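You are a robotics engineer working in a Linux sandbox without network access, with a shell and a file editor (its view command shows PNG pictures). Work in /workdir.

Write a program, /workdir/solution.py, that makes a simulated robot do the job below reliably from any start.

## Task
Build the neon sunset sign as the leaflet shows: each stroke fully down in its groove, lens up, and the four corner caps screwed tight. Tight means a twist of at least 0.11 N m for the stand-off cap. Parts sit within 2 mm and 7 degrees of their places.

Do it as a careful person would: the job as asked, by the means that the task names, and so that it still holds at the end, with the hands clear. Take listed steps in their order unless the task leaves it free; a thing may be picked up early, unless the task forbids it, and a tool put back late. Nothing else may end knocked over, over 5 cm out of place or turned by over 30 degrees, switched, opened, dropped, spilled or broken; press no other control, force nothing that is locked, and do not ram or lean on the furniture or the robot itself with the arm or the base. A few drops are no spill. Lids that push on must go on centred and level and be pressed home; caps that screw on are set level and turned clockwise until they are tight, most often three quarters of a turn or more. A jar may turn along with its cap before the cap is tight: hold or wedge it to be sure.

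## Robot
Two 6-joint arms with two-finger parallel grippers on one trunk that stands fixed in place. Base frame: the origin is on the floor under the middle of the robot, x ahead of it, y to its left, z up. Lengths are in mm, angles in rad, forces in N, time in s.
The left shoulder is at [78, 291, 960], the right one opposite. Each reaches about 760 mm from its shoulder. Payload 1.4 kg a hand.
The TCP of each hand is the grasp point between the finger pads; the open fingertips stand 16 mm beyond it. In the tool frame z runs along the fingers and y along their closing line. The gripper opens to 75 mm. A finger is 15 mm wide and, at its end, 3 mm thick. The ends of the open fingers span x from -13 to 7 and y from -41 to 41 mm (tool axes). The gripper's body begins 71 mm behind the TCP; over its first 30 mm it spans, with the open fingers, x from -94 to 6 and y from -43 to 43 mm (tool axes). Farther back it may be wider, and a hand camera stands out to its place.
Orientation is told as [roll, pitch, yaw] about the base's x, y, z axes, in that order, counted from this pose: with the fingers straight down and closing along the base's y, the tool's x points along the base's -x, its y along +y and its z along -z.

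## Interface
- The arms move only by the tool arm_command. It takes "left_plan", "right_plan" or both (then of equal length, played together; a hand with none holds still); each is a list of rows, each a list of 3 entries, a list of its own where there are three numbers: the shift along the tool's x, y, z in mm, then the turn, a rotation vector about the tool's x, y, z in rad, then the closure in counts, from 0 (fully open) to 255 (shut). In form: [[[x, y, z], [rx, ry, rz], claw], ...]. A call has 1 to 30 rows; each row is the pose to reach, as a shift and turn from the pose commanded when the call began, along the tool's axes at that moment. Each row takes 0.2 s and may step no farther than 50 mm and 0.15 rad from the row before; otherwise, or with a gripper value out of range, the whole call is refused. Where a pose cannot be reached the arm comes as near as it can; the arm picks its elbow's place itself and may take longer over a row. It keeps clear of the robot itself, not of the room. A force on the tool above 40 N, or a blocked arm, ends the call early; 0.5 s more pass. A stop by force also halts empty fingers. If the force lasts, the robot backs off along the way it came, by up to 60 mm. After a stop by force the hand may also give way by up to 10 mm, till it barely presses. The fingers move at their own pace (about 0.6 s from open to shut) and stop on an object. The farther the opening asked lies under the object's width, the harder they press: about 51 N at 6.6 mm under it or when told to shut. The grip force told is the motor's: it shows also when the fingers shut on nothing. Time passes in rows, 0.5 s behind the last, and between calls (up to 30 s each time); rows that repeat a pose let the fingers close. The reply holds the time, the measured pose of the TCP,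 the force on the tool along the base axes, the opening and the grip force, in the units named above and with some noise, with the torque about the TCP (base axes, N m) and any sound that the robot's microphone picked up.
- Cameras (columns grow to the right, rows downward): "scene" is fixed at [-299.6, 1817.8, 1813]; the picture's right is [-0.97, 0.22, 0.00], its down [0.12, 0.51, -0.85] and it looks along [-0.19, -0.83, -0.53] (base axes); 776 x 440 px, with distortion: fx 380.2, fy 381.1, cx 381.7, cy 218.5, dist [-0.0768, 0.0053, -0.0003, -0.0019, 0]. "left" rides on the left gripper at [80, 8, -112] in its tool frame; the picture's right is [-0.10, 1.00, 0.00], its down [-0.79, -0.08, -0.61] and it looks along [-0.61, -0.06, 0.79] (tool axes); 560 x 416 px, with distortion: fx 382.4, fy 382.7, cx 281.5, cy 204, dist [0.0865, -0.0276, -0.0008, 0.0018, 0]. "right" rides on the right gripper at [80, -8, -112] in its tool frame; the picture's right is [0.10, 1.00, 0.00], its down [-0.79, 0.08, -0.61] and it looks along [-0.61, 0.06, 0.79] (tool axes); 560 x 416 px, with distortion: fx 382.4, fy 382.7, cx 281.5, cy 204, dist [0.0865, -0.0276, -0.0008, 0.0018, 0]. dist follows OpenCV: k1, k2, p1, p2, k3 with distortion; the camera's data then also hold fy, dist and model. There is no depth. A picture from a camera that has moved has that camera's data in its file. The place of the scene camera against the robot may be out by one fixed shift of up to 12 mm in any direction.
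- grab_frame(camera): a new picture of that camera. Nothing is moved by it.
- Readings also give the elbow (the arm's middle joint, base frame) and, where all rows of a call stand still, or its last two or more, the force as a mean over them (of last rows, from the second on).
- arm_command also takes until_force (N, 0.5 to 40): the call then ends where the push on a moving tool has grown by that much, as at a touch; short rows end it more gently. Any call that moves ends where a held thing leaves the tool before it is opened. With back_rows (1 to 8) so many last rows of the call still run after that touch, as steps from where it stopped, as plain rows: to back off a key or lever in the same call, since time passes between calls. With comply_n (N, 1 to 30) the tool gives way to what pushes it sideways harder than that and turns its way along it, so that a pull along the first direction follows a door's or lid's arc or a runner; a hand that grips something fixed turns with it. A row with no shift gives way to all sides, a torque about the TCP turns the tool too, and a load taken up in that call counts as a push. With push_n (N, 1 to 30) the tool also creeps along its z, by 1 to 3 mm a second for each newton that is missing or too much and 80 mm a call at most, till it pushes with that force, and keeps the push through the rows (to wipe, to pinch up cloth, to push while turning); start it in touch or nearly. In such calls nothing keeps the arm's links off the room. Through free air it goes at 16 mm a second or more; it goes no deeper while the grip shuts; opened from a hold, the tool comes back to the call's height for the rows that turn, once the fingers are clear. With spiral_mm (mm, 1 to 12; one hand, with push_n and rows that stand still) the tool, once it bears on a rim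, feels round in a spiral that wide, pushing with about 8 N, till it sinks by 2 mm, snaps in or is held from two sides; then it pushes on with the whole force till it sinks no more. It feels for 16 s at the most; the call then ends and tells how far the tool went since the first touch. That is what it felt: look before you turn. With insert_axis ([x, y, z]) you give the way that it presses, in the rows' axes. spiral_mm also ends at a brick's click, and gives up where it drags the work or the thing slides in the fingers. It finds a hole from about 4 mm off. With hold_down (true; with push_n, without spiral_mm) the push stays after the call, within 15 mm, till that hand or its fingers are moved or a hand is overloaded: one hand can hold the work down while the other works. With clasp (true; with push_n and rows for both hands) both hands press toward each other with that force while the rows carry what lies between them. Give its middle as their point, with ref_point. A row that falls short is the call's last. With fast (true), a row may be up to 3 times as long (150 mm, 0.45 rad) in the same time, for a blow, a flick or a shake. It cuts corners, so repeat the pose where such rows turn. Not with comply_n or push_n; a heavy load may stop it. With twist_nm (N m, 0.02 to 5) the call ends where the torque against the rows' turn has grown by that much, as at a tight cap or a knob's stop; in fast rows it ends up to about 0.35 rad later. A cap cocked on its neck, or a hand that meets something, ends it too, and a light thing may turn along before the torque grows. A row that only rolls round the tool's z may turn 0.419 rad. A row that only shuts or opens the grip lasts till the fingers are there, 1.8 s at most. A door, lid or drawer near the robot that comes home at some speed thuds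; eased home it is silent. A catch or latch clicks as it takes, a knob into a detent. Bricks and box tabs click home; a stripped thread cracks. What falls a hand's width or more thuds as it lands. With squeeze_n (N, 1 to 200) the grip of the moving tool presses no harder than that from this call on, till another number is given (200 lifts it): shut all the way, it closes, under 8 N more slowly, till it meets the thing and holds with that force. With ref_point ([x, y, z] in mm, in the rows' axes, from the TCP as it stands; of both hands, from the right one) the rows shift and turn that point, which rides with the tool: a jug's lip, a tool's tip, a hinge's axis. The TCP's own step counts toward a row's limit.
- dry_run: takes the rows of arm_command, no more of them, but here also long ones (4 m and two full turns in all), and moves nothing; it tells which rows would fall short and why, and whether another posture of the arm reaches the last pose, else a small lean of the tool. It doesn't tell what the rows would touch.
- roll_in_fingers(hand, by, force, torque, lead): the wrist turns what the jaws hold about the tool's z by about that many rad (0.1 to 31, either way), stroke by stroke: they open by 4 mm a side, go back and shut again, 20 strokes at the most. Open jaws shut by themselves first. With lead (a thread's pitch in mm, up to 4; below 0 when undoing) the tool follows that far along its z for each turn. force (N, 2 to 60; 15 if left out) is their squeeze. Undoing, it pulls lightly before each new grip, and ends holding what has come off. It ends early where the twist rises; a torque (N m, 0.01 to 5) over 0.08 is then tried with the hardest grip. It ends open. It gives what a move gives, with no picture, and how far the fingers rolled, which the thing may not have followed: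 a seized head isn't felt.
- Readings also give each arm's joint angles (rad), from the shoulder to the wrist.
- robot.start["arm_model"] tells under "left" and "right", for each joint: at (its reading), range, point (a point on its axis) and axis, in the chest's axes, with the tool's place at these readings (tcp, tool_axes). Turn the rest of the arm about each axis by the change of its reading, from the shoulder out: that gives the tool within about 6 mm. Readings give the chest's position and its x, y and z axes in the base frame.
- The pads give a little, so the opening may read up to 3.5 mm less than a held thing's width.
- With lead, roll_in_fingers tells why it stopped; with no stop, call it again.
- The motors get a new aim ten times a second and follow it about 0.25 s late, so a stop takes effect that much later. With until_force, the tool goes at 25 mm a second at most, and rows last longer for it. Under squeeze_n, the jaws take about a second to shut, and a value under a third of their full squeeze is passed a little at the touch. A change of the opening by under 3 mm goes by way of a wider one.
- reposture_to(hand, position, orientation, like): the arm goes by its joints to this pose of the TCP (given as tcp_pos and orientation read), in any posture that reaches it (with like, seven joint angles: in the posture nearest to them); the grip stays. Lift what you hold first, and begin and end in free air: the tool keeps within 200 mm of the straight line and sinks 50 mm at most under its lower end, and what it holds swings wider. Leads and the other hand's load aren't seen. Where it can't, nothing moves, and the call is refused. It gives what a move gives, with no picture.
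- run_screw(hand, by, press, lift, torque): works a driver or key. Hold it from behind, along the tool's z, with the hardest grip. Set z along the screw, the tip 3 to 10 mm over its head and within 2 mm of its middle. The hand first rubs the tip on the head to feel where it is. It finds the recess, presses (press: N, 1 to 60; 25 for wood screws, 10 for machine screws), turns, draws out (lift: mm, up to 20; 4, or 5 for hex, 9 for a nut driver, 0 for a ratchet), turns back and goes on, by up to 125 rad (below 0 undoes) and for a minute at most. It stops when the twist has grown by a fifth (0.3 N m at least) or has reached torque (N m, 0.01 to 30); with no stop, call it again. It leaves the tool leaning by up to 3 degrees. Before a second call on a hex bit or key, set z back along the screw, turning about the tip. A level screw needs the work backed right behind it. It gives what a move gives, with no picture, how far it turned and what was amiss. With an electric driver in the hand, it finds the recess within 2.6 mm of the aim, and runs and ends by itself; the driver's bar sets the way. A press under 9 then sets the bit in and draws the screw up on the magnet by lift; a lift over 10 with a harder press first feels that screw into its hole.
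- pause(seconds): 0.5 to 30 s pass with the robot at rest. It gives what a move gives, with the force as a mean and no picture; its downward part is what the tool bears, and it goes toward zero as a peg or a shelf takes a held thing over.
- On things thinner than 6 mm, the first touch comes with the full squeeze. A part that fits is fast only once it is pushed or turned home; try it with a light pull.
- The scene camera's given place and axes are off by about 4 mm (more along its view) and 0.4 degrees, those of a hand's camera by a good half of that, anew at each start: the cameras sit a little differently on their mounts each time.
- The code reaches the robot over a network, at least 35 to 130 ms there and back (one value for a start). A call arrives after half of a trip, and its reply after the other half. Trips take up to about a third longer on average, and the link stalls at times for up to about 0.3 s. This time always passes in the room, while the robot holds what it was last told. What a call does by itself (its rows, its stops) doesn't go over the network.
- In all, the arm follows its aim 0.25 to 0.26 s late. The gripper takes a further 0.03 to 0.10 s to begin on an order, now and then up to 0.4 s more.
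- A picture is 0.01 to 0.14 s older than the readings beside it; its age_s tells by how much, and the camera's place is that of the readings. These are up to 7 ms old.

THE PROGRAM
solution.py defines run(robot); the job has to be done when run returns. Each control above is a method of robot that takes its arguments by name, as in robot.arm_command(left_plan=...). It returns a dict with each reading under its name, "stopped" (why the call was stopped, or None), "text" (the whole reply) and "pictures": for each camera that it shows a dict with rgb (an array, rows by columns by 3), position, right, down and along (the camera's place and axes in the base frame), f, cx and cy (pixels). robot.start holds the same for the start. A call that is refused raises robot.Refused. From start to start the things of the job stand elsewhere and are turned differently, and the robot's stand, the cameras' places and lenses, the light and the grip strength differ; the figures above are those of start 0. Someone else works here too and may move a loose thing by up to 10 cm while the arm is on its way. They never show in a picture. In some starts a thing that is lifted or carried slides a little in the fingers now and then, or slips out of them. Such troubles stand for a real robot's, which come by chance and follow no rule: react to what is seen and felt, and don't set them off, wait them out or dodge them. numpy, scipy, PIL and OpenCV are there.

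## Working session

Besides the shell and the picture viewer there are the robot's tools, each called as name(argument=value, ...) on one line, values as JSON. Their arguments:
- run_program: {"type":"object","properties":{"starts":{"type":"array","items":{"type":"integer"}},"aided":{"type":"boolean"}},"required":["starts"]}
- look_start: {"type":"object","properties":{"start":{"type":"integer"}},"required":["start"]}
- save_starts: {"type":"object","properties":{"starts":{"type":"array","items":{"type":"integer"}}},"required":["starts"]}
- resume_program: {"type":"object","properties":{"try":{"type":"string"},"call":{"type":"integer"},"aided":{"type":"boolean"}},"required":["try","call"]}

Start 0 reads:
t: 0.0
left_tcp_pos: [296.4, 155.8, 995.0]
left_orientation: [0.009, -0.002, 0.0]
left_force: [-0.9, -0.3, 0.5]
left_wrist_torque: [-0.03, -0.01, 0.0]
left_width: 75.3
left_grasp_force: 0.1
left_joint angles: [0.478, 0.168, 0.0, 1.583, 1.393, 1.58, 0.478]
left_elbow: [118.0, 271.1, 1219.4]
right_tcp_pos: [277.5, -438.7, 973.2]
right_orientation: [-0.018, 0.003, -0.002]
right_force: [0.8, 0.3, -0.4]
right_wrist_torque: [-0.01, 0.0, -0.01]
right_width: 75.0
right_grasp_force: 0.0
right_joint angles: [-0.478, 0.086, 0.0, 1.763, 1.286, 1.588, -0.476]
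right_elbow: [98.7, -319.6, 1223.1]
chest position: [-0.1, 0.1, 959.8]
chest axes: [[1.0, -0.0002, 0.0], [0.0002, 1.0, 0.0], [0.0, 0.0, 1.0]]
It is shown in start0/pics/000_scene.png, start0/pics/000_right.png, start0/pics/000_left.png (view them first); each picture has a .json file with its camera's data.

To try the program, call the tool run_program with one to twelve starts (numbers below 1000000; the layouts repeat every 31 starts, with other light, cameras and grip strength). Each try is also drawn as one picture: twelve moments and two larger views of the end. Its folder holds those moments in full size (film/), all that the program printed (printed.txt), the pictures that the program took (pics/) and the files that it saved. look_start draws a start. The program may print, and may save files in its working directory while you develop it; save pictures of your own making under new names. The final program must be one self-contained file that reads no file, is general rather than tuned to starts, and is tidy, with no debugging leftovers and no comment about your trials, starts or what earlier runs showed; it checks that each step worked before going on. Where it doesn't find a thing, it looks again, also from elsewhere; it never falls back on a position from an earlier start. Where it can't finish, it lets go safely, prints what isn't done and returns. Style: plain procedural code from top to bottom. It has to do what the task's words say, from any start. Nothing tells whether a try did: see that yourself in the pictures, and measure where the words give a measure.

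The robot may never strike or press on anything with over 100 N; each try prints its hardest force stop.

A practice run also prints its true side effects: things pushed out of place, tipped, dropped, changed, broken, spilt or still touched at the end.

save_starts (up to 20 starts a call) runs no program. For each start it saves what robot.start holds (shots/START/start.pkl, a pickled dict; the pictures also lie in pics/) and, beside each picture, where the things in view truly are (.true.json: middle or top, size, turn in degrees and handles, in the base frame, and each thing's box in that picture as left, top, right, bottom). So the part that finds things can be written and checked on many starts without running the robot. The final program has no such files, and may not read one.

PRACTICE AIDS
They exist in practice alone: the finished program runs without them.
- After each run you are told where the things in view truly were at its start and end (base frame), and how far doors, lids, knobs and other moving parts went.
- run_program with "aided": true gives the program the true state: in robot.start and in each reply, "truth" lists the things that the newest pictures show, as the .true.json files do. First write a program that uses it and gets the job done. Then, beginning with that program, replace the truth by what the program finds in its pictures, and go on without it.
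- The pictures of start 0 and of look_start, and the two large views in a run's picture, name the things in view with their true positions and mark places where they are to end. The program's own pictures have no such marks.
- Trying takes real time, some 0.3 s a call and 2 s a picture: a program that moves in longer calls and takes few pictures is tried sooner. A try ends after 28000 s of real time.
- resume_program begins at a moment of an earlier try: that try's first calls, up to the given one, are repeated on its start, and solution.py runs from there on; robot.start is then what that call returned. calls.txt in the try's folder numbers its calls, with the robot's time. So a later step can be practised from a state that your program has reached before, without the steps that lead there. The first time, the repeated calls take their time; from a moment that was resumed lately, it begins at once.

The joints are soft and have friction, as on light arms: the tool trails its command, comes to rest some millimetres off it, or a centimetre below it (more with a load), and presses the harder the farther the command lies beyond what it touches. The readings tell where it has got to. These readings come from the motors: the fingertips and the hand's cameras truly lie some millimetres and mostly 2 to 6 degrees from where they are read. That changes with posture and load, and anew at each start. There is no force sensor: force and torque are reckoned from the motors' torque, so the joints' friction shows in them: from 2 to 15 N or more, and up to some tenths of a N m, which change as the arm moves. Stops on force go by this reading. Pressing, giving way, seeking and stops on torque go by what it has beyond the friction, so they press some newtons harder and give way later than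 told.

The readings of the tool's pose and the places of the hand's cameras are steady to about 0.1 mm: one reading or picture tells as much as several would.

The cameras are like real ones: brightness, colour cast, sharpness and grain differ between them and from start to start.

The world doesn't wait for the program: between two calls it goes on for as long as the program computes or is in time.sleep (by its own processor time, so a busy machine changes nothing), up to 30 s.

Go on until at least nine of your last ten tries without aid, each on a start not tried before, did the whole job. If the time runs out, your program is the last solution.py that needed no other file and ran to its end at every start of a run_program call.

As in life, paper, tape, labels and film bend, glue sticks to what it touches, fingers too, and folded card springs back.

```bash
cd /workdir; ls -laR . | head -50; cat start0/pics/*.json; nproc; free -g; python3 -V
```

```text
.:
total 16
drwxr-xr-x  4 agent agent 4096 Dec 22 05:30 .
drwxr-xr-x 22 root  root  4096 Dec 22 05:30 ..
drwxr-xr-x  2 agent agent 4096 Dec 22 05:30 pics
drwxr-xr-x  3 agent agent 4096 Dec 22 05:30 start0

./pics:
total 8
drwxr-xr-x 2 agent agent 4096 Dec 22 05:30 .
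drwxr-xr-x 4 agent agent 4096 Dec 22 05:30 ..

./start0:
total 12
drwxr-xr-x 3 agent agent 4096 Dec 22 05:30 .
drwxr-xr-x 4 agent agent 4096 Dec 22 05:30 ..
drwxr-xr-x 2 agent agent 4096 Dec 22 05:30 pics

./start0/pics:
total 1008
drwxr-xr-x 2 agent agent   4096 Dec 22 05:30 .
drwxr-xr-x 3 agent agent   4096 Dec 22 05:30 ..
-rw-r--r-- 1 agent agent    275 Jan  1  1970 000_left.json
-rw-r--r-- 1 agent agent 280164 Jan  1  1970 000_left.png
-rw-r--r-- 1 agent agent    277 Jan  1  1970 000_right.json
-rw-r--r-- 1 agent agent 264679 Jan  1  1970 000_right.png
-rw-r--r-- 1 agent agent    278 Jan  1  1970 000_scene.json
-rw-r--r-- 1 agent agent 461891 Jan  1  1970 000_scene.png
{"position": [217.0, 162.9, 1107.5], "right": [0.0985, 0.9951, 0.009], "down": [0.7853, -0.0832, 0.6135], "along": [0.6112, -0.0534, -0.7896], "f": 382.4, "cx": 281.5, "cy": 204.0, "fy": 382.7, "dist": [0.0865, -0.0276, -0.0008, 0.0018, 0], "model": "radial", "age_s": 0.046}{"position": [198.0, -444.0, 1085.3], "right": [-0.0956, 0.9953, -0.0165], "down": [0.7891, 0.0858, 0.6082], "along": [0.6068, 0.0451, -0.7936], "f": 382.4, "cx": 281.5, "cy": 204.0, "fy": 382.7, "dist": [0.0865, -0.0276, -0.0008, 0.0018, 0], "model": "radial", "age_s": 0.036}{"position": [-299.6, 1817.8, 1813.0], "right": [-0.9745, 0.2242, 0.0], "down": [0.1181, 0.5132, -0.8501], "along": [-0.1906, -0.8284, -0.5267], "f": 380.2, "cx": 381.7, "cy": 218.5, "fy": 381.1, "dist": [-0.0768, 0.0053, -0.0003, -0.0019, 0], "model": "radial", "age_s": 0.044}2
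               total        used        free      shared  buff/cache   available
Mem:               3           0           3           0           0           3
Swap:              0           0           0
Python 3.13.15
```

View /workdir/start0/pics/000_scene.png

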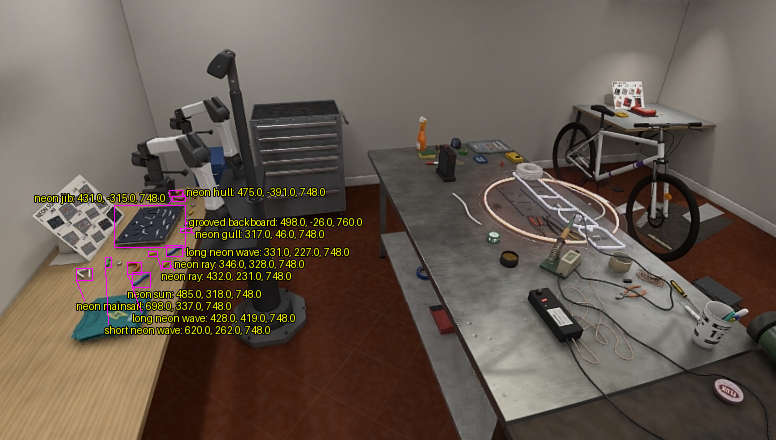

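View /workdir/start0/pics/000_left.png

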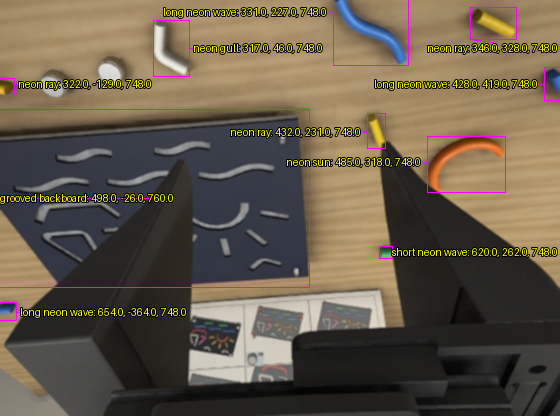

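View /workdir/start0/pics/000_right.png

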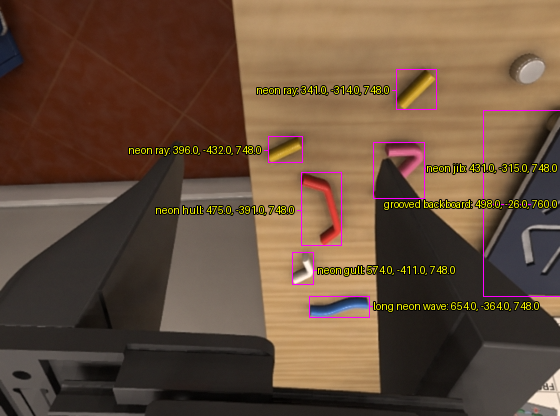

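save_starts(starts=[0,1,2,3,4,5,6,7,8,9,10,11,12,13,14,15,16,17,18,19])

```text
shots/0: start.pkl, pics/000_scene.true.json, pics/000_right.true.json, pics/000_left.true.json
shots/1: start.pkl, pics/000_scene.true.json, pics/000_right.true.json, pics/000_left.true.json
shots/2: start.pkl, pics/000_scene.true.json, pics/000_right.true.json, pics/000_left.true.json
shots/3: start.pkl, pics/000_scene.true.json, pics/000_right.true.json, pics/000_left.true.json
shots/4: start.pkl, pics/000_scene.true.json, pics/000_right.true.json, pics/000_left.true.json
shots/5: start.pkl, pics/000_scene.true.json, pics/000_right.true.json, pics/000_left.true.json
shots/6: start.pkl, pics/000_scene.true.json, pics/000_right.true.json, pics/000_left.true.json
shots/7: start.pkl, pics/000_scene.true.json, pics/000_right.true.json, pics/000_left.true.json
shots/8: start.pkl, pics/000_scene.true.json, pics/000_right.true.json, pics/000_left.true.json
shots/9: start.pkl, pics/000_scene.true.json, pics/000_right.true.json, pics/000_left.true.json
shots/10: start.pkl, pics/000_scene.true.json, pics/000_right.true.json, pics/000_left.true.json
shots/11: start.pkl, pics/000_scene.true.json, pics/000_right.true.json, pics/000_left.true.json
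shots/12: start.pkl, pics/000_scene.true.json, pics/000_right.true.json, pics/000_left.true.json
shots/13: start.pkl, pics/000_scene.true.json, pics/000_right.true.json, pics/000_left.true.json
shots/14: start.pkl, pics/000_scene.true.json, pics/000_right.true.json, pics/000_left.true.json
shots/15: start.pkl, pics/000_scene.true.json, pics/000_right.true.json, pics/000_left.true.json
shots/16: start.pkl, pics/000_scene.true.json, pics/000_right.true.json, pics/000_left.true.json
shots/17: start.pkl, pics/000_scene.true.json, pics/000_right.true.json, pics/000_left.true.json
shots/18: start.pkl, pics/000_scene.true.json, pics/000_right.true.json, pics/000_left.true.json
shots/19: start.pkl, pics/000_scene.true.json, pics/000_right.true.json, pics/000_left.true.json
```

look_start(start=1)

```text
t: 0.0
left_tcp_pos: [301.1, 256.3, 1021.8]
left_orientation: [0.005, 0.0, -0.002]
left_force: [0.5, -0.7, 0.0]
left_wrist_torque: [0.02, 0.01, -0.01]
left_width: 74.8
left_grasp_force: 0.1
left_joint angles: [0.154, 0.072, 0.0, 1.585, 1.485, 1.576, 0.154]
left_elbow: [101.9, 293.6, 1223.3]
right_tcp_pos: [299.2, -394.8, 972.4]
right_orientation: [-0.014, 0.014, 0.0]
right_force: [-0.7, -0.1, -0.3]
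right_wrist_torque: [-0.01, -0.04, -0.01]
right_width: 74.9
right_grasp_force: 0.1
right_joint angles: [-0.312, 0.11, 0.0, 1.742, 1.299, 1.588, -0.314]
right_elbow: [108.4, -314.9, 1222.2]
chest position: [-0.1, 0.1, 959.8]
chest axes: [[1.0, -0.0002, 0.0], [0.0002, 1.0, 0.0], [0.0, 0.0, 1.0]]
pictures: runs/002_start1/pics/000_scene.png, runs/002_start1/pics/000_right.png, runs/002_start1/pics/000_left.png
```

```bash
cd /workdir; ls shots/0 shots/0/pics; for c in scene left right; do cat shots/0/pics/000_$c.true.json; echo; done; python3 -c "
import pickle
d=pickle.load(open('shots/0/start.pkl','rb'))
for k,v in d.items():
    if k!='pictures': print(k,':',v)
print({k:{a:(b.shape if a=='rgb' else b) for a,b in v.items()} for k,v in d['pictures'].items()})
"; pip list 2>/dev/null
```

```text
shots/0:
pics
start.pkl

shots/0/pics:
000_left.json
000_left.png
000_left.true.json
000_right.json
000_right.png
000_right.true.json
000_scene.json
000_scene.png
000_scene.true.json
{"time_s": 0.0, "things": [{"name": "grooved backboard", "centre": [498.0, -26.0, 760.0], "size": [340.0, 240.0, 40.0], "yaw": -95.0, "tilt": 0, "foot_top_z": [740.0, 780.0], "box": [114, 205, 185, 247]}, {"name": "neon sun", "centre": [485.0, 318.0, 748.0], "size": [80.0, 41.0, 15.0], "yaw": 123.0, "tilt": 0, "foot_top_z": [740.0, 755.0], "box": [127, 262, 141, 274]}, {"name": "neon ray", "centre": [432.0, 231.0, 748.0], "size": [34.0, 8.0, 15.0], "yaw": -164.0, "tilt": 0, "foot_top_z": [740.0, 755.0], "box": [148, 251, 157, 256]}, {"name": "neon ray", "centre": [346.0, 328.0, 748.0], "size": [34.0, 8.0, 15.0], "yaw": -123.0, "tilt": 0, "foot_top_z": [740.0, 755.0], "box": [162, 261, 170, 268]}, {"name": "neon ray", "centre": [341.0, -314.0, 748.0], "size": [34.0, 8.0, 15.0], "yaw": 141.0, "tilt": 0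, "foot_top_z": [740.0, 755.0]}, {"name": "neon ray", "centre": [396.0, -432.0, 748.0], "size": [34.0, 8.0, 15.0], "yaw": 116.0, "tilt": 0, "foot_top_z": [740.0, 755.0]}, {"name": "neon ray", "centre": [322.0, -129.0, 748.0], "size": [34.0, 8.0, 15.0], "yaw": -109.0, "tilt": 0, "foot_top_z": [740.0, 755.0]}, {"name": "neon hull", "centre": [475.0, -391.0, 748.0], "size": [101.0, 28.0, 15.0], "yaw": -165.0, "tilt": 0, "foot_top_z": [740.0, 755.0], "box": [169, 190, 182, 196]}, {"name": "neon mainsail", "centre": [698.0, 337.0, 748.0], "size": [57.0, 78.0, 15.0], "yaw": 20.0, "tilt": 0, "foot_top_z": [740.0, 755.0], "box": [76, 268, 92, 280]}, {"name": "neon jib", "centre": [431.0, -315.0, 748.0], "size": [41.0, 66.0, 15.0], "yaw": -90.0, "tilt": 0, "foot_top_z": [740.0, 755.0], "box": [172, 196, 185, 201]}, {"name": "long neon wave", "centre": [331.0, 227.0, 748.0], "size": [83.0, 18.0, 15.0], "yaw": 41.0, "tilt": 0, "foot_top_z": [740.0, 755.0], "box": [166, 245, 182, 256]}, {"name": "long neon wave", "centre": [654.0, -364.0, 748.0], "size": [83.0, 18.0, 15.0], "yaw": 99.0, "tilt": 0, "foot_top_z": [740.0, 755.0]}, {"name": "long neon wave", "centre": [428.0, 419.0, 748.0], "size": [83.0, 18.0, 15.0], "yaw": 50.0, "tilt": 0, "foot_top_z": [740.0, 755.0], "box": [132, 272, 150, 287]}, {"name": "short neon wave", "centre": [620.0, 262.0, 748.0], "size": [59.0, 15.0, 15.0], "yaw": 97.0, "tilt": 0, "foot_top_z": [740.0, 755.0], "box": [105, 257, 111, 267]}, {"name": "neon gull", "centre": [574.0, -411.0, 748.0], "size": [47.0, 21.0, 15.0], "yaw": 160.0, "tilt": 0, "foot_top_z": [740.0, 755.0]}, {"name": "neon gull", "centre": [317.0, 46.0, 748.0], "size": [47.0, 21.0, 15.0], "yaw": 12.0, "tilt": 0, "foot_top_z": [740.0, 755.0], "box": [180, 228, 191, 232]}]}
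{"time_s": 0.0, "things": [{"name": "grooved backboard", "centre": [498.0, -26.0, 760.0], "size": [340.0, 240.0, 40.0], "yaw": -95.0, "tilt": 0, "foot_top_z": [740.0, 780.0], "box": [-13, 109, 309, 287]}, {"name": "neon sun", "centre": [485.0, 318.0, 748.0], "size": [80.0, 41.0, 15.0], "yaw": 123.0, "tilt": 0, "foot_top_z": [740.0, 755.0], "box": [427, 136, 505, 192]}, {"name": "neon ray", "centre": [432.0, 231.0, 748.0], "size": [34.0, 8.0, 15.0], "yaw": -164.0, "tilt": 0, "foot_top_z": [740.0, 755.0], "box": [367, 113, 385, 148]}, {"name": "neon ray", "centre": [346.0, 328.0, 748.0], "size": [34.0, 8.0, 15.0], "yaw": -123.0, "tilt": 0, "foot_top_z": [740.0, 755.0], "box": [470, 7, 516, 39]}, {"name": "neon ray", "centre": [341.0, -314.0, 748.0], "size": [34.0, 8.0, 15.0], "yaw": 141.0, "tilt": 0, "foot_top_z": [740.0, 755.0]}, {"name": "neon ray", "centre": [396.0, -432.0, 748.0], "size": [34.0, 8.0, 15.0], "yaw": 116.0, "tilt": 0, "foot_top_z": [740.0, 755.0]}, {"name": "neon ray", "centre": [322.0, -129.0, 748.0], "size": [34.0, 8.0, 15.0], "yaw": -109.0, "tilt": 0, "foot_top_z": [740.0, 755.0], "box": [-13, 78, 14, 95]}, {"name": "neon hull", "centre": [475.0, -391.0, 748.0], "size": [101.0, 28.0, 15.0], "yaw": -165.0, "tilt": 0, "foot_top_z": [740.0, 755.0]}, {"name": "neon mainsail", "centre": [698.0, 337.0, 748.0], "size": [57.0, 78.0, 15.0], "yaw": 20.0, "tilt": 0, "foot_top_z": [740.0, 755.0]}, {"name": "neon jib", "centre": [431.0, -315.0, 748.0], "size": [41.0, 66.0, 15.0], "yaw": -90.0, "tilt": 0, "foot_top_z": [740.0, 755.0]}, {"name": "long neon wave", "centre": [331.0, 227.0, 748.0], "size": [83.0, 18.0, 15.0], "yaw": 41.0, "tilt": 0, "foot_top_z": [740.0, 755.0], "box": [333, -9, 408, 65]}, {"name": "long neon wave", "centre": [654.0, -364.0, 748.0], "size":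 [83.0, 18.0, 15.0], "yaw": 99.0, "tilt": 0, "foot_top_z": [740.0, 755.0], "box": [-13, 302, 16, 320]}, {"name": "long neon wave", "centre": [428.0, 419.0, 748.0], "size": [83.0, 18.0, 15.0], "yaw": 50.0, "tilt": 0, "foot_top_z": [740.0, 755.0], "box": [544, 67, 579, 100]}, {"name": "short neon wave", "centre": [620.0, 262.0, 748.0], "size": [59.0, 15.0, 15.0], "yaw": 97.0, "tilt": 0, "foot_top_z": [740.0, 755.0], "box": [379, 246, 392, 258]}, {"name": "neon gull", "centre": [574.0, -411.0, 748.0], "size": [47.0, 21.0, 15.0], "yaw": 160.0, "tilt": 0, "foot_top_z": [740.0, 755.0]}, {"name": "neon gull", "centre": [317.0, 46.0, 748.0], "size": [47.0, 21.0, 15.0], "yaw": 12.0, "tilt": 0, "foot_top_z": [740.0, 755.0], "box": [153, 20, 189, 76]}]}
{"time_s": 0.0, "things": [{"name": "grooved backboard", "centre": [498.0, -26.0, 760.0], "size": [340.0, 240.0, 40.0], "yaw": -95.0, "tilt": 0, "foot_top_z": [740.0, 780.0], "box": [483, 110, 578, 296]}, {"name": "neon sun", "centre": [485.0, 318.0, 748.0], "size": [80.0, 41.0, 15.0], "yaw": 123.0, "tilt": 0, "foot_top_z": [740.0, 755.0]}, {"name": "neon ray", "centre": [432.0, 231.0, 748.0], "size": [34.0, 8.0, 15.0], "yaw": -164.0, "tilt": 0, "foot_top_z": [740.0, 755.0]}, {"name": "neon ray", "centre": [346.0, 328.0, 748.0], "size": [34.0, 8.0, 15.0], "yaw": -123.0, "tilt": 0, "foot_top_z": [740.0, 755.0]}, {"name": "neon ray", "centre": [341.0, -314.0, 748.0], "size": [34.0, 8.0, 15.0], "yaw": 141.0, "tilt": 0, "foot_top_z": [740.0, 755.0], "box": [396, 69, 436, 109]}, {"name": "neon ray", "centre": [396.0, -432.0, 748.0], "size": [34.0, 8.0, 15.0], "yaw": 116.0, "tilt": 0, "foot_top_z": [740.0, 755.0], "box": [268, 136, 302, 162]}, {"name": "neon ray", "centre": [322.0, -129.0, 748.0], "size": [34.0, 8.0, 15.0], "yaw": -109.0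, "tilt": 0, "foot_top_z": [740.0, 755.0]}, {"name": "neon hull", "centre": [475.0, -391.0, 748.0], "size": [101.0, 28.0, 15.0], "yaw": -165.0, "tilt": 0, "foot_top_z": [740.0, 755.0], "box": [301, 172, 341, 245]}, {"name": "neon mainsail", "centre": [698.0, 337.0, 748.0], "size": [57.0, 78.0, 15.0], "yaw": 20.0, "tilt": 0, "foot_top_z": [740.0, 755.0]}, {"name": "neon jib", "centre": [431.0, -315.0, 748.0], "size": [41.0, 66.0, 15.0], "yaw": -90.0, "tilt": 0, "foot_top_z": [740.0, 755.0], "box": [373, 142, 424, 198]}, {"name": "long neon wave", "centre": [331.0, 227.0, 748.0], "size": [83.0, 18.0, 15.0], "yaw": 41.0, "tilt": 0, "foot_top_z": [740.0, 755.0]}, {"name": "long neon wave", "centre": [654.0, -364.0, 748.0], "size": [83.0, 18.0, 15.0], "yaw": 99.0, "tilt": 0, "foot_top_z": [740.0, 755.0], "box": [309, 296, 369, 317]}, {"name": "long neon wave", "centre": [428.0, 419.0, 748.0], "size": [83.0, 18.0, 15.0], "yaw": 50.0, "tilt": 0, "foot_top_z": [740.0, 755.0]}, {"name": "short neon wave", "centre": [620.0, 262.0, 748.0], "size": [59.0, 15.0, 15.0], "yaw": 97.0, "tilt": 0, "foot_top_z": [740.0, 755.0]}, {"name": "neon gull", "centre": [574.0, -411.0, 748.0], "size": [47.0, 21.0, 15.0], "yaw": 160.0, "tilt": 0, "foot_top_z": [740.0, 755.0], "box": [292, 252, 313, 284]}, {"name": "neon gull", "centre": [317.0, 46.0, 748.0], "size": [47.0, 21.0, 15.0], "yaw": 12.0, "tilt": 0, "foot_top_z": [740.0, 755.0]}]}
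stopped : None
text : t: 0.0
left_tcp_pos: [296.4, 155.8, 995.0]
left_orientation: [0.009, -0.002, 0.0]
left_force: [-0.9, -0.3, 0.5]
left_wrist_torque: [-0.03, -0.01, 0.0]
left_width: 75.3
left_grasp_force: 0.1
left_joint angles: [0.478, 0.168, 0.0, 1.583, 1.393, 1.58, 0.478]
left_elbow: [118.0, 271.1, 1219.4]
right_tcp_pos: [277.5, -438.7, 973.2]
right_orientation: [-0.018, 0.003, -0.002]
right_force: [0.8, 0.3, -0.4]
right_wrist_torque: [-0.01, 0.0, -0.01]
right_width: 75.0
right_grasp_force: 0.0
right_joint angles: [-0.478, 0.086, 0.0, 1.763, 1.286, 1.588, -0.476]
right_elbow: [98.7, -319.6, 1223.1]
chest position: [-0.1, 0.1, 959.8]
chest axes: [[1.0, -0.0002, 0.0], [0.0002, 1.0, 0.0], [0.0, 0.0, 1.0]]
t : 0.0
left_tcp_pos : [296.4, 155.8, 995.0]
left_orientation : [0.009, -0.002, 0.0]
left_force : [-0.9, -0.3, 0.5]
left_wrist_torque : [-0.03, -0.01, 0.0]
left_width : 75.3
left_grasp_force : 0.1
left_joint angles : [0.478, 0.168, 0.0, 1.583, 1.393, 1.58, 0.478]
left_elbow : [118.0, 271.1, 1219.4]
right_tcp_pos : [277.5, -438.7, 973.2]
right_orientation : [-0.018, 0.003, -0.002]
right_force : [0.8, 0.3, -0.4]
right_wrist_torque : [-0.01, 0.0, -0.01]
right_width : 75.0
right_grasp_force : 0.0
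right_joint angles : [-0.478, 0.086, 0.0, 1.763, 1.286, 1.588, -0.476]
right_elbow : [98.7, -319.6, 1223.1]
chest position : [-0.1, 0.1, 959.8]
chest axes : [[1.0, -0.0002, 0.0], [0.0002, 1.0, 0.0], [0.0, 0.0, 1.0]]
arm_model : {'left': {'at': [0.47874, 0.16755, 0.0, 1.58336, 1.3919, 1.579, 0.47839], 'range': [[-2.58309, 3.01942], [-1.53589, 2.05949], [0.0, 0.0], [0.03491, 3.05433], [-1.53589, 1.53589], [0.03491, 3.10669], [-2.05949, 2.05949]], 'point': [[60.0, 300.0, -40.9], [77.7, 290.8, 0.0], [77.7, 290.8, 0.0], [116.8, 270.5, 260.3], [340.3, 154.5, 275.4], [375.3, 136.4, 201.4], [340.3, 154.8, 166.1]], 'axis': [[0.0, 0.0, -1.0], [0.4606, 0.8876, 0.0], [0.0, 0.0, 0.0], [0.4606, 0.8876, 0.0], [0.4606, 0.8876, 0.0], [0.8876, -0.4606, -0.0014], [-0.0026, -0.008, 1.0]], 'slides': [False, False, False, False, False, False, False], 'tcp': [296.7, 155.9, 35.0], 'tool_axes': [[-1.0, 0.0003, -0.0026], [0.0003, 1.0, 0.008], [0.0026, 0.008, -1.0]]}, 'right': {'at': [-0.47822, 0.08622, 0.0, 1.76366, 1.28648, 1.58773, -0.47665], 'range': [[-2.58309, 3.01942], [-1.53589, 2.05949], [0.0, 0.0], [0.03491, 3.05433], [-1.53589, 1.53589], [0.03491, 3.10669], [-2.05949, 2.05949]], 'point': [[60.0, -300.0, -40.9], [77.8, -309.2, 0.0], [77.8, -309.2, 0.0], [97.9, -319.6, 263.0], [321.7, -435.6, 253.2], [357.1, -454.0, 179.5], [321.9, -436.4, 143.9]], 'axis': [[0.0, 0.0, 1.0], [0.4602, 0.8878, 0.0], [0.0, 0.0, 0.0], [0.4602, 0.8878, 0.0], [0.4602, 0.8878, 0.0], [-0.8878, 0.4602, -0.0054], [-0.003, -0.0175, -0.9998]], 'slides': [False, False, False, False, False, False, False], 'tcp': [277.6, -438.7, 13.1], 'tool_axes': [[-1.0, 0.0017, 0.003], [0.0016, 0.9998, -0.0175], [-0.003, -0.0175, -0.9998]]}}
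{'scene': {'position': array([-299.6, 1817.8, 1813. ]), 'right': array([-0.9745,  0.2242,  0.    ]), 'down': array([ 0.1181,  0.5132, -0.8501]), 'along': array([-0.1906, -0.8284, -0.5267]), 'f': 380.2, 'cx': 381.7, 'cy': 218.5, 'fy': 381.1, 'dist': array([-0.0768,  0.0053, -0.0003, -0.0019,  0.    ]), 'model': 'radial', 'age_s': 0.044, 'rgb': (440, 776, 3)}, 'right': {'position': array([ 198. , -444. , 1085.3]), 'right': array([-0.0956,  0.9953, -0.0165]), 'down': array([0.7891, 0.0858, 0.6082]), 'along': array([ 0.6068,  0.0451, -0.7936]), 'f': 382.4, 'cx': 281.5, 'cy': 204.0, 'fy': 382.7, 'dist': array([ 0.0865, -0.0276, -0.0008,  0.0018,  0.    ]), 'model': 'radial', 'age_s': 0.036, 'rgb': (416, 560, 3)}, 'left': {'position': array([ 217. ,  162.9, 1107.5]), 'right': array([0.0985, 0.9951, 0.009 ]), 'down': array([ 0.7853, -0.0832,  0.6135]), 'along': array([ 0.6112, -0.0534, -0.7896]), 'f': 382.4, 'cx': 281.5, 'cy': 204.0, 'fy': 382.7, 'dist': array([ 0.0865, -0.0276, -0.0008,  0.0018,  0.    ]), 'model': 'radial', 'age_s': 0.046, 'rgb': (416, 560, 3)}}
```

View /workdir/runs/002_start1/pics/000_scene.png

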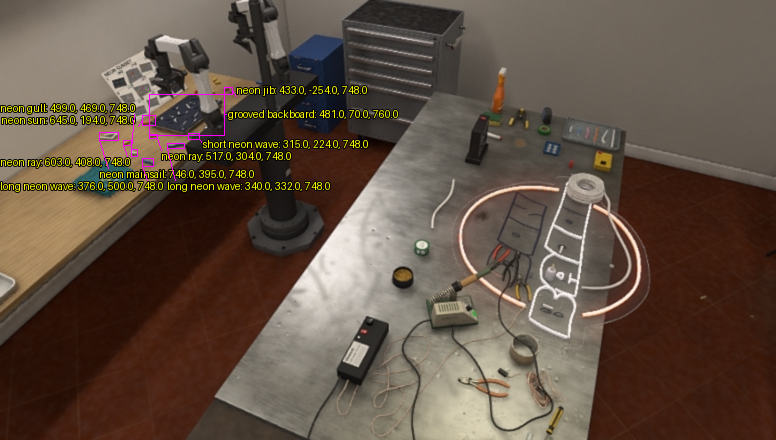

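View /workdir/runs/002_start1/pics/000_left.png

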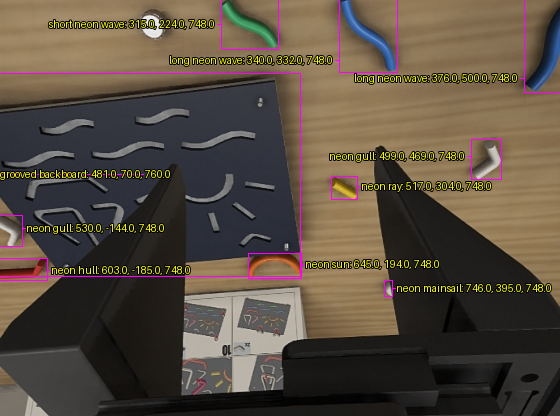

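View /workdir/runs/002_start1/pics/000_right.png

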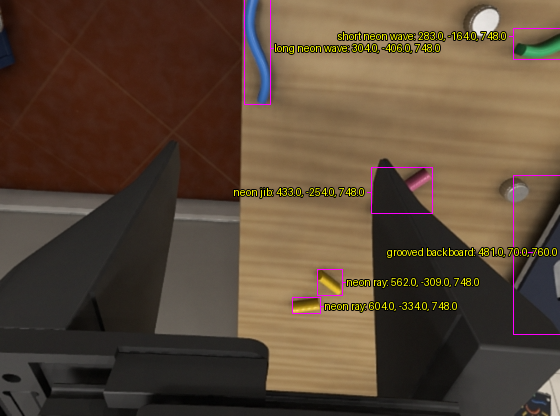

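save_starts(starts=[20,21,22,23,24,25,26,27,28,29,30])

```text
shots/20: start.pkl, pics/000_scene.true.json, pics/000_right.true.json, pics/000_left.true.json
shots/21: start.pkl, pics/000_scene.true.json, pics/000_right.true.json, pics/000_left.true.json
shots/22: start.pkl, pics/000_scene.true.json, pics/000_right.true.json, pics/000_left.true.json
shots/23: start.pkl, pics/000_scene.true.json, pics/000_right.true.json, pics/000_left.true.json
shots/24: start.pkl, pics/000_scene.true.json, pics/000_right.true.json, pics/000_left.true.json
shots/25: start.pkl, pics/000_scene.true.json, pics/000_right.true.json, pics/000_left.true.json
shots/26: start.pkl, pics/000_scene.true.json, pics/000_right.true.json, pics/000_left.true.json
shots/27: start.pkl, pics/000_scene.true.json, pics/000_right.true.json, pics/000_left.true.json
shots/28: start.pkl, pics/000_scene.true.json, pics/000_right.true.json, pics/000_left.true.json
shots/29: start.pkl, pics/000_scene.true.json, pics/000_right.true.json, pics/000_left.true.json
shots/30: start.pkl, pics/000_scene.true.json, pics/000_right.true.json, pics/000_left.true.json
```

```bash
cd /workdir; python3 -c "
import json,collections,numpy as np,pickle
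import cv2, scipy; print(cv2.__version__, scipy.__version__, np.__version__)
for s in range(20):
    th={}
    for c in ['scene','left','right']:
        d=json.load(open(f'shots/{s}/pics/000_{c}.true.json'))
        for t in d['things']:
            th[(t['name'],tuple(t['centre']))]=t
    cnt=collections.Counter(k[0] for k in th)
    b=[t for t in th.values() if 'board' in t['name']][0]
    P=np.array([t['centre'] for t in th.values() if 'board' not in t['name']])
    print(s,b['centre'],b['yaw'],len(th),P.min(0),P.max(0), set(t['tilt'] for t in th.values()), dict(cnt) if s<2 else set(cnt)-{'grooved backboard','neon sun','neon ray','neon hull','neon mainsail','neon jib','long neon wave','short neon wave','neon gull'})
"
```

```text
4.12.0 1.16.1 2.3.5
0 [498.0, -26.0, 760.0] -95.0 16 [ 317. -432.  748.] [698. 419. 748.] {0} {'grooved backboard': 1, 'neon sun': 1, 'neon ray': 5, 'neon hull': 1, 'neon mainsail': 1, 'neon jib': 1, 'long neon wave': 3, 'short neon wave': 1, 'neon gull': 2}
1 [481.0, 70.0, 760.0] -90.0 16 [ 283. -406.  748.] [746. 500. 748.] {0} {'grooved backboard': 1, 'neon sun': 1, 'neon ray': 4, 'neon hull': 1, 'neon mainsail': 1, 'neon jib': 1, 'long neon wave': 3, 'short neon wave': 2, 'neon gull': 2}
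2 [480.0, -7.0, 760.0] -92.0 16 [ 232. -408.  748.] [686. 424. 748.] {0} set()
3 [480.0, -60.0, 760.0] -90.0 16 [ 286. -446.  747.] [686. 348. 748.] {0} {'stand-off cap'}
4 [418.0, -94.0, 760.0] -86.0 16 [ 238. -456.  748.] [662. 415. 748.] {0} set()
5 [396.0, -61.0, 760.0] -92.0 16 [ 265. -412.  748.] [678. 408. 748.] {0} set()
6 [524.0, -106.0, 760.0] -88.0 16 [ 300. -495.  748.] [742. 314. 748.] {0} set()
7 [480.0, -60.0, 760.0] -90.0 16 [ 285. -421.  747.] [733. 384. 748.] {0} {'stand-off cap'}
8 [530.0, -160.0, 760.0] -90.0 16 [ 343. -578.  748.] [735. 292. 748.] {0} set()
9 [473.0, 42.0, 760.0] -83.0 16 [ 293. -378.  747.] [633. 482. 748.] {0} {'stand-off cap'}
10 [492.0, -21.0, 760.0] -85.0 16 [ 303. -432.  748.] [666. 428. 748.] {0} set()
11 [601.0, 8.0, 760.0] 87.0 16 [ 357. -331.  748.] [693. 519. 748.] {0} set()
12 [590.0, -66.0, 760.0] -92.0 16 [ 392. -473.  748.] [773. 408. 748.] {0} set()
13 [404.0, -128.0, 760.0] -86.0 16 [ 290. -485.  747.] [723. 335. 748.] {0} {'stand-off cap'}
14 [369.0, 93.0, 760.0] -90.0 13 [ 242. -296.  747.] [697. 554. 873.] {0} {'leaflet', 'stand-off cap'}
15 [530.0, -10.0, 760.0] -90.0 16 [ 399. -424.  748.] [718. 459. 748.] {0} set()
16 [530.0, -110.0, 760.0] -90.0 16 [ 331. -511.  747.] [698. 281. 748.] {0} {'stand-off cap'}
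17 [524.0, -52.0, 760.0] 94.0 16 [ 277. -449.  748.] [767. 346. 748.] {0} set()
18 [424.0, -62.0, 760.0] -89.0 16 [ 239. -464.  747.] [599. 398. 748.] {0} {'stand-off cap'}
19 [535.0, -59.0, 760.0] -179.0 16 [ 328. -416.  748.] [669. 464. 748.] {0} set()
```

```bash
cd /workdir; python3 -c "
import json,collections,numpy as np,pickle
for s in range(31):
    th={}
    for c in ['scene','left','right']:
        d=json.load(open(f'shots/{s}/pics/000_{c}.true.json'))
        for t in d['things']:
            th[(t['name'],tuple(t['centre']))]=t
    b=[t for t in th.values() if 'board' in t['name']][0]
    P=np.array([t['centre'] for t in th.values() if 'neon' in t['name']])
    st=pickle.load(open(f'shots/{s}/start.pkl','rb'))
    print(s,b['centre'],b['yaw'],len(th),P.min(0),P.max(0), st['chest position'], st['left_tcp_pos'],st['right_tcp_pos'])
    for t in th.values():
        if 'neon' not in t['name'] and 'board' not in t['name']: print('    ',t)
"
python3 -c "
import cv2,numpy as np
ims=[np.hstack([cv2.imread(f'/workdir/shots/{s}/pics/000_{c}.png')[::-1,::-1] for c in ['left','right']]) for s in [11,14,19]]
cv2.imwrite('/tmp/a.png',np.vstack(ims))
"
```

```text
0 [498.0, -26.0, 760.0] -95.0 16 [ 317. -432.  748.] [698. 419. 748.] [-0.1, 0.1, 959.8] [296.4, 155.8, 995.0] [277.5, -438.7, 973.2]
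1 [481.0, 70.0, 760.0] -90.0 16 [ 283. -406.  748.] [746. 500. 748.] [-0.1, 0.1, 959.8] [301.1, 256.3, 1021.8] [299.2, -394.8, 972.4]
2 [480.0, -7.0, 760.0] -92.0 16 [ 232. -408.  748.] [686. 424. 748.] [-0.0, -0.0, 960.0] [327.2, 225.0, 975.2] [269.9, -55.4, 976.0]
3 [480.0, -60.0, 760.0] -90.0 16 [ 295. -446.  748.] [686. 348. 748.] [0.2, -0.0, 959.8] [318.0, 102.6, 975.1] [257.8, -469.1, 973.4]
     {'name': 'stand-off cap', 'centre': [286.0, -106.0, 747.0], 'size': [23.0, 23.0, 14.0], 'yaw': 171.0, 'tilt': 0, 'foot_top_z': [740.0, 754.0]}
4 [418.0, -94.0, 760.0] -86.0 16 [ 238. -456.  748.] [662. 415. 748.] [0.1, -0.1, 960.1] [272.4, 34.9, 975.4] [327.3, -220.6, 974.6]
5 [396.0, -61.0, 760.0] -92.0 16 [ 265. -412.  748.] [678. 408. 748.] [-0.1, -0.1, 959.9] [298.1, 148.2, 975.3] [276.5, -440.8, 974.4]
6 [524.0, -106.0, 760.0] -88.0 16 [ 300. -495.  748.] [742. 314. 748.] [-0.1, 0.1, 959.8] [304.0, 138.6, 974.9] [258.6, -470.3, 1005.1]
7 [480.0, -60.0, 760.0] -90.0 16 [ 285. -421.  748.] [733. 384. 748.] [0.1, -0.0, 960.0] [282.8, 177.1, 1019.9] [310.5, -122.4, 974.8]
     {'name': 'stand-off cap', 'centre': [298.0, 24.0, 747.0], 'size': [23.0, 23.0, 14.0], 'yaw': 55.0, 'tilt': 0, 'foot_top_z': [740.0, 754.0], 'box': [437, 14, 472, 48]}
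     {'name': 'stand-off cap', 'centre': [308.0, -166.0, 747.0], 'size': [23.0, 23.0, 14.0], 'yaw': 85.0, 'tilt': 0, 'foot_top_z': [740.0, 754.0], 'box': [207, -6, 237, 30]}
8 [530.0, -160.0, 760.0] -90.0 16 [ 343. -578.  748.] [735. 292. 748.] [-0.1, 0.0, 959.9] [289.3, 424.0, 1001.1] [325.7, -223.6, 1005.6]
9 [473.0, 42.0, 760.0] -83.0 16 [ 293. -307.  748.] [633. 482. 748.] [-0.1, 0.0, 960.2] [286.6, 170.5, 1026.3] [319.4, -98.4, 974.6]
     {'name': 'stand-off cap', 'centre': [396.0, 264.0, 747.0], 'size': [23.0, 23.0, 14.0], 'yaw': -118.0, 'tilt': 0, 'foot_top_z': [740.0, 754.0]}
     {'name': 'stand-off cap', 'centre': [295.0, 57.0, 747.0], 'size': [23.0, 23.0, 14.0], 'yaw': 72.0, 'tilt': 0, 'foot_top_z': [740.0, 754.0], 'box': [474, 13, 512, 49]}
     {'name': 'stand-off cap', 'centre': [303.0, 153.0, 747.0], 'size': [23.0, 23.0, 14.0], 'yaw': -104.0, 'tilt': 0, 'foot_top_z': [740.0, 754.0]}
     {'name': 'stand-off cap', 'centre': [505.0, -378.0, 747.0], 'size': [23.0, 23.0, 14.0], 'yaw': 129.0, 'tilt': 0, 'foot_top_z': [740.0, 754.0], 'box': [-12, 150, 1, 174]}
10 [492.0, -21.0, 760.0] -85.0 16 [ 303. -432.  748.] [666. 428. 748.] [0.1, 0.1, 959.8] [328.1, 217.1, 974.5] [290.2, -417.9, 972.3]
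11 [601.0, 8.0, 760.0] 87.0 16 [ 357. -331.  748.] [693. 519. 748.] [-0.0, -0.1, 960.1] [313.8, 241.5, 975.5] [290.4, -419.0, 973.6]
12 [590.0, -66.0, 760.0] -92.0 16 [ 392. -473.  748.] [773. 408. 748.] [0.0, -0.0, 960.1] [273.8, 444.9, 973.7] [280.5, -181.2, 1000.4]
13 [404.0, -128.0, 760.0] -86.0 16 [ 290. -485.  748.] [723. 335. 748.] [-0.3, -0.0, 960.0] [313.6, 116.1, 975.0] [287.4, -169.8, 1025.9]
     {'name': 'stand-off cap', 'centre': [394.0, 316.0, 747.0], 'size': [23.0, 23.0, 14.0], 'yaw': -99.0, 'tilt': 0, 'foot_top_z': [740.0, 754.0]}
14 [369.0, 93.0, 760.0] -90.0 13 [ 242. -296.  748.] [671. 554. 748.] [0.1, -0.1, 960.1] [293.4, 266.7, 974.3] [271.3, -26.7, 975.0]
     {'name': 'stand-off cap', 'centre': [380.0, -197.0, 747.0], 'size': [23.0, 23.0, 14.0], 'yaw': 172.0, 'tilt': 0, 'foot_top_z': [740.0, 754.0], 'box': [85, 106, 115, 134]}
     {'name': 'leaflet', 'centre': [697.0, 22.0, 873.0], 'size': [420.0, 193.0, 265.0], 'yaw': -92.0, 'tilt': 0, 'foot_top_z': [740.0, 1005.0], 'box': [164, 274, 379, 384]}
15 [530.0, -10.0, 760.0] -90.0 16 [ 399. -424.  748.] [718. 459. 748.] [0.1, -0.0, 959.9] [316.7, 236.2, 1026.3] [288.1, -423.1, 972.6]
16 [530.0, -110.0, 760.0] -90.0 16 [ 331. -511.  748.] [698. 281. 748.] [0.1, -0.1, 960.1] [296.5, 154.6, 1026.8] [263.5, -464.4, 972.6]
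     {'name': 'stand-off cap', 'centre': [397.0, 157.0, 747.0], 'size': [23.0, 23.0, 14.0], 'yaw': 75.0, 'tilt': 0, 'foot_top_z': [740.0, 754.0]}
17 [524.0, -52.0, 760.0] 94.0 16 [ 277. -449.  748.] [767. 346. 748.] [0.1, 0.1, 960.0] [307.7, 130.9, 975.9] [305.9, -140.7, 977.8]
18 [424.0, -62.0, 760.0] -89.0 16 [ 267. -464.  748.] [599. 398. 748.] [-0.1, -0.0, 960.0] [270.0, 50.0, 975.0] [325.2, -225.4, 1003.5]
     {'name': 'stand-off cap', 'centre': [239.0, -227.0, 747.0], 'size': [23.0, 23.0, 14.0], 'yaw': 169.0, 'tilt': 0, 'foot_top_z': [740.0, 754.0]}
19 [535.0, -59.0, 760.0] -179.0 16 [ 328. -416.  748.] [669. 464. 748.] [0.1, 0.0, 960.1] [345.5, 195.4, 975.8] [271.1, -449.7, 1018.2]
20 [530.0, -60.0, 760.0] -90.0 16 [ 346. -461.  748.] [724. 359. 748.] [0.0, 0.0, 960.0] [244.0, 482.8, 1006.4] [259.1, -88.6, 1019.2]
21 [498.0, 59.0, 760.0] -91.0 16 [ 302. -360.  748.] [737. 510. 748.] [0.1, -0.0, 959.9] [283.8, 275.8, 1019.7] [301.5, -391.6, 971.6]
     {'name': 'stand-off cap', 'centre': [448.0, 375.0, 747.0], 'size': [23.0, 23.0, 14.0], 'yaw': -126.0, 'tilt': 0, 'foot_top_z': [740.0, 754.0]}
22 [464.0, 0.0, 760.0] -84.0 16 [ 239. -366.  748.] [687. 429. 748.] [0.0, -0.0, 959.9] [316.7, 237.2, 1011.5] [270.5, -48.5, 974.5]
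     {'name': 'stand-off cap', 'centre': [296.0, 241.0, 747.0], 'size': [23.0, 23.0, 14.0], 'yaw': 179.0, 'tilt': 0, 'foot_top_z': [740.0, 754.0]}
23 [428.0, -93.0, 760.0] -94.0 16 [ 263. -493.  748.] [729. 339. 748.] [-0.1, -0.1, 960.0] [305.7, 138.5, 1016.6] [251.0, -474.3, 973.3]
     {'name': 'stand-off cap', 'centre': [468.0, -327.0, 747.0], 'size': [23.0, 23.0, 14.0], 'yaw': -74.0, 'tilt': 0, 'foot_top_z': [740.0, 754.0]}
24 [480.0, -110.0, 760.0] -90.0 16 [ 298. -471.  748.] [734. 368. 748.] [-0.2, -0.0, 960.1] [315.0, 107.7, 975.4] [320.3, -232.2, 1030.9]
25 [430.0, 40.0, 760.0] -90.0 16 [ 254. -361.  748.] [734. 473. 748.] [0.1, 0.1, 960.0] [293.0, 160.1, 974.9] [321.0, -94.3, 974.4]
26 [529.0, 55.0, 760.0] -89.0 16 [ 318. -293.  748.] [773. 479. 748.] [-0.1, 0.2, 960.0] [339.0, 198.4, 978.0] [271.4, -34.0, 974.5]
27 [527.0, -1.0, 760.0] -89.0 16 [ 297. -400.  748.] [717. 439. 748.] [0.0, -0.1, 960.2] [296.7, 153.2, 975.2] [289.7, -426.0, 999.0]
     {'name': 'stand-off cap', 'centre': [476.0, 317.0, 747.0], 'size': [23.0, 23.0, 14.0], 'yaw': -60.0, 'tilt': 0, 'foot_top_z': [740.0, 754.0]}
     {'name': 'stand-off cap', 'centre': [323.0, -262.0, 747.0], 'size': [23.0, 23.0, 14.0], 'yaw': 154.0, 'tilt': 0, 'foot_top_z': [740.0, 754.0], 'box': [484, 26, 519, 60]}
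28 [530.0, 40.0, 760.0] -90.0 16 [ 336. -344.  748.] [751. 448. 748.] [-0.1, -0.2, 960.1] [328.6, 218.9, 974.9] [298.1, -404.9, 972.1]
29 [480.0, -110.0, 760.0] -90.0 16 [ 283. -467.  748.] [656. 341. 748.] [-0.1, -0.0, 960.0] [296.9, 156.5, 1001.4] [268.6, -448.8, 971.2]
30 [461.0, 39.0, 760.0] -92.0 16 [ 292. -340.  748.] [748. 504. 748.] [0.1, 0.0, 960.1] [295.6, 266.1, 1014.0] [294.6, -408.4, 973.0]
     {'name': 'stand-off cap', 'centre': [320.0, 306.0, 747.0], 'size': [23.0, 23.0, 14.0], 'yaw': 157.0, 'tilt': 0, 'foot_top_z': [740.0, 754.0]}
```

View /tmp/a.png

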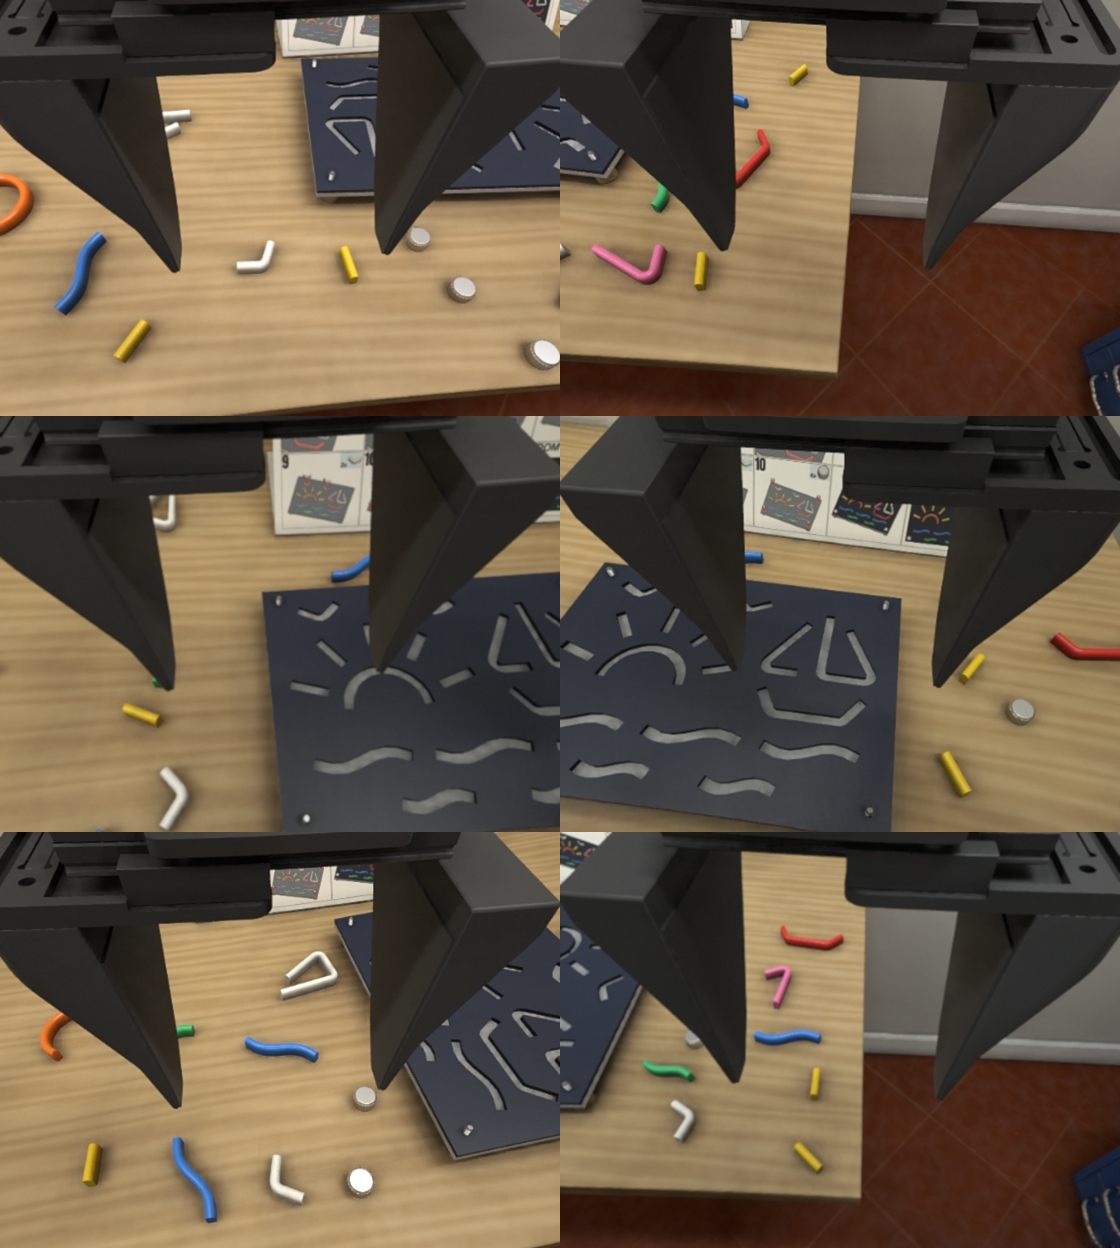

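```bash
mkdir -p /workdir/dev; cd /workdir; cat > dev/base0.py <<'EOF'
import time, pickle, math
import numpy as np, cv2
from scipy.spatial.transform import Rotation as Rot
R0 = np.diag([-1.,1.,-1.])
def rpy2R(o): return Rot.from_euler('xyz', o).as_matrix() @ R0
def R2rpy(R): return Rot.from_matrix(R @ R0).as_euler('xyz')
def rv(R): return Rot.from_matrix(R).as_rotvec()
def ex(v): return Rot.from_rotvec(v).as_matrix()
S = {}
LOG = []
def init(robot):
    S['robot']=robot; S['last']=robot.start
    for h in ('left','right'):
        S[h]=dict(p=np.array(robot.start[h+'_tcp_pos']), R=rpy2R(robot.start[h+'_orientation']), g=0)
def note(tag,r,extra=None):
    LOG.append((tag,{k:v for k,v in r.items()},extra, {h:dict(S[h]) for h in ('left','right')}))
def move(h,p,R,g=None,step=40,ang=0.14,hold=1,verbose=False,**kw):
    c=S[h]; p=np.array(p,float)
    if g is None: g=c['g']
    d=c['R'].T@(p-c['p']); w=rv(c['R'].T@R)
    n=max(1,math.ceil(np.linalg.norm(d)/step),math.ceil(np.linalg.norm(w)/ang))
    rows=[[list(d*(i+1)/n),list(w*(i+1)/n),g] for i in range(n)]
    rows+= [rows[-1]]*hold
    t=time.time()
    r=S['robot'].arm_command(**{h+'_plan':rows},**kw)
    c['p']=p;c['R']=R;c['g']=g
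    S['last']=r
    note('move',r,h)
    print('move',h,'n',n,'real %.1f'%(time.time()-t),'t',r['t'],'stopped',r['stopped'],'pics',list(r['pictures']),'dp',np.round(np.array(r[h+'_tcp_pos'])-p,1),'dR',np.round(np.degrees(rv(rpy2R(r[h+'_orientation'])@R.T)),2),'F',r[h+'_force'],'w',r[h+'_width'])
    if verbose: print(r['text'])
    return r
def grab(h):
    t=time.time()
    r=S['robot'].grab_frame(camera=h)
    note('grab',r,h)
    print('grab real %.1f'%(time.time()-t))
    return r
def save():
    pickle.dump(LOG,open('log.pkl','wb'))
EOF
cat dev/base0.py > solution.py; cat >> solution.py <<'EOF'
def run(robot):
    init(robot)
    r=move('left',[450,100,960],rpy2R([0,-0.6,-0.3]),verbose=True)
    r=grab('left'); print(r['text'], r.keys())
    r=robot.dry_run(left_plan=[[[0,0,100],[0,0,0],0],[[0,0,600],[0,0,0],0]]); print(r['text'], r.keys())
    for p,o in [([560,0,1020],[0,-0.9,-0.3]),([640,0,1040],[0,-0.9,0.0]),([640,-10,960],[0,-0.9,0.0]),([640,-10,900],[0,-0.9,0.0]),([500,100,1000],[0,-0.6,0])]:
        move('left',p,rpy2R(o)); grab('left')
    move('left',[350,300,980],rpy2R([0,0,0]))
    for p,o in [([560,-150,1020],[0,-0.9,0.1]),([640,-180,1040],[0,-0.9,0.0]),([640,-180,960],[0,-0.9,0.0]),([640,-180,900],[0,-0.9,0.0]),([640,-90,900],[0,-0.9,0.0]),([640,-90,970],[0,-0.9,0.0]),([640,-90,1040],[0,-0.9,0.0])]:
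        move('right',p,rpy2R(o)); grab('right')
    save()
EOF
```

```text
(no output)
```

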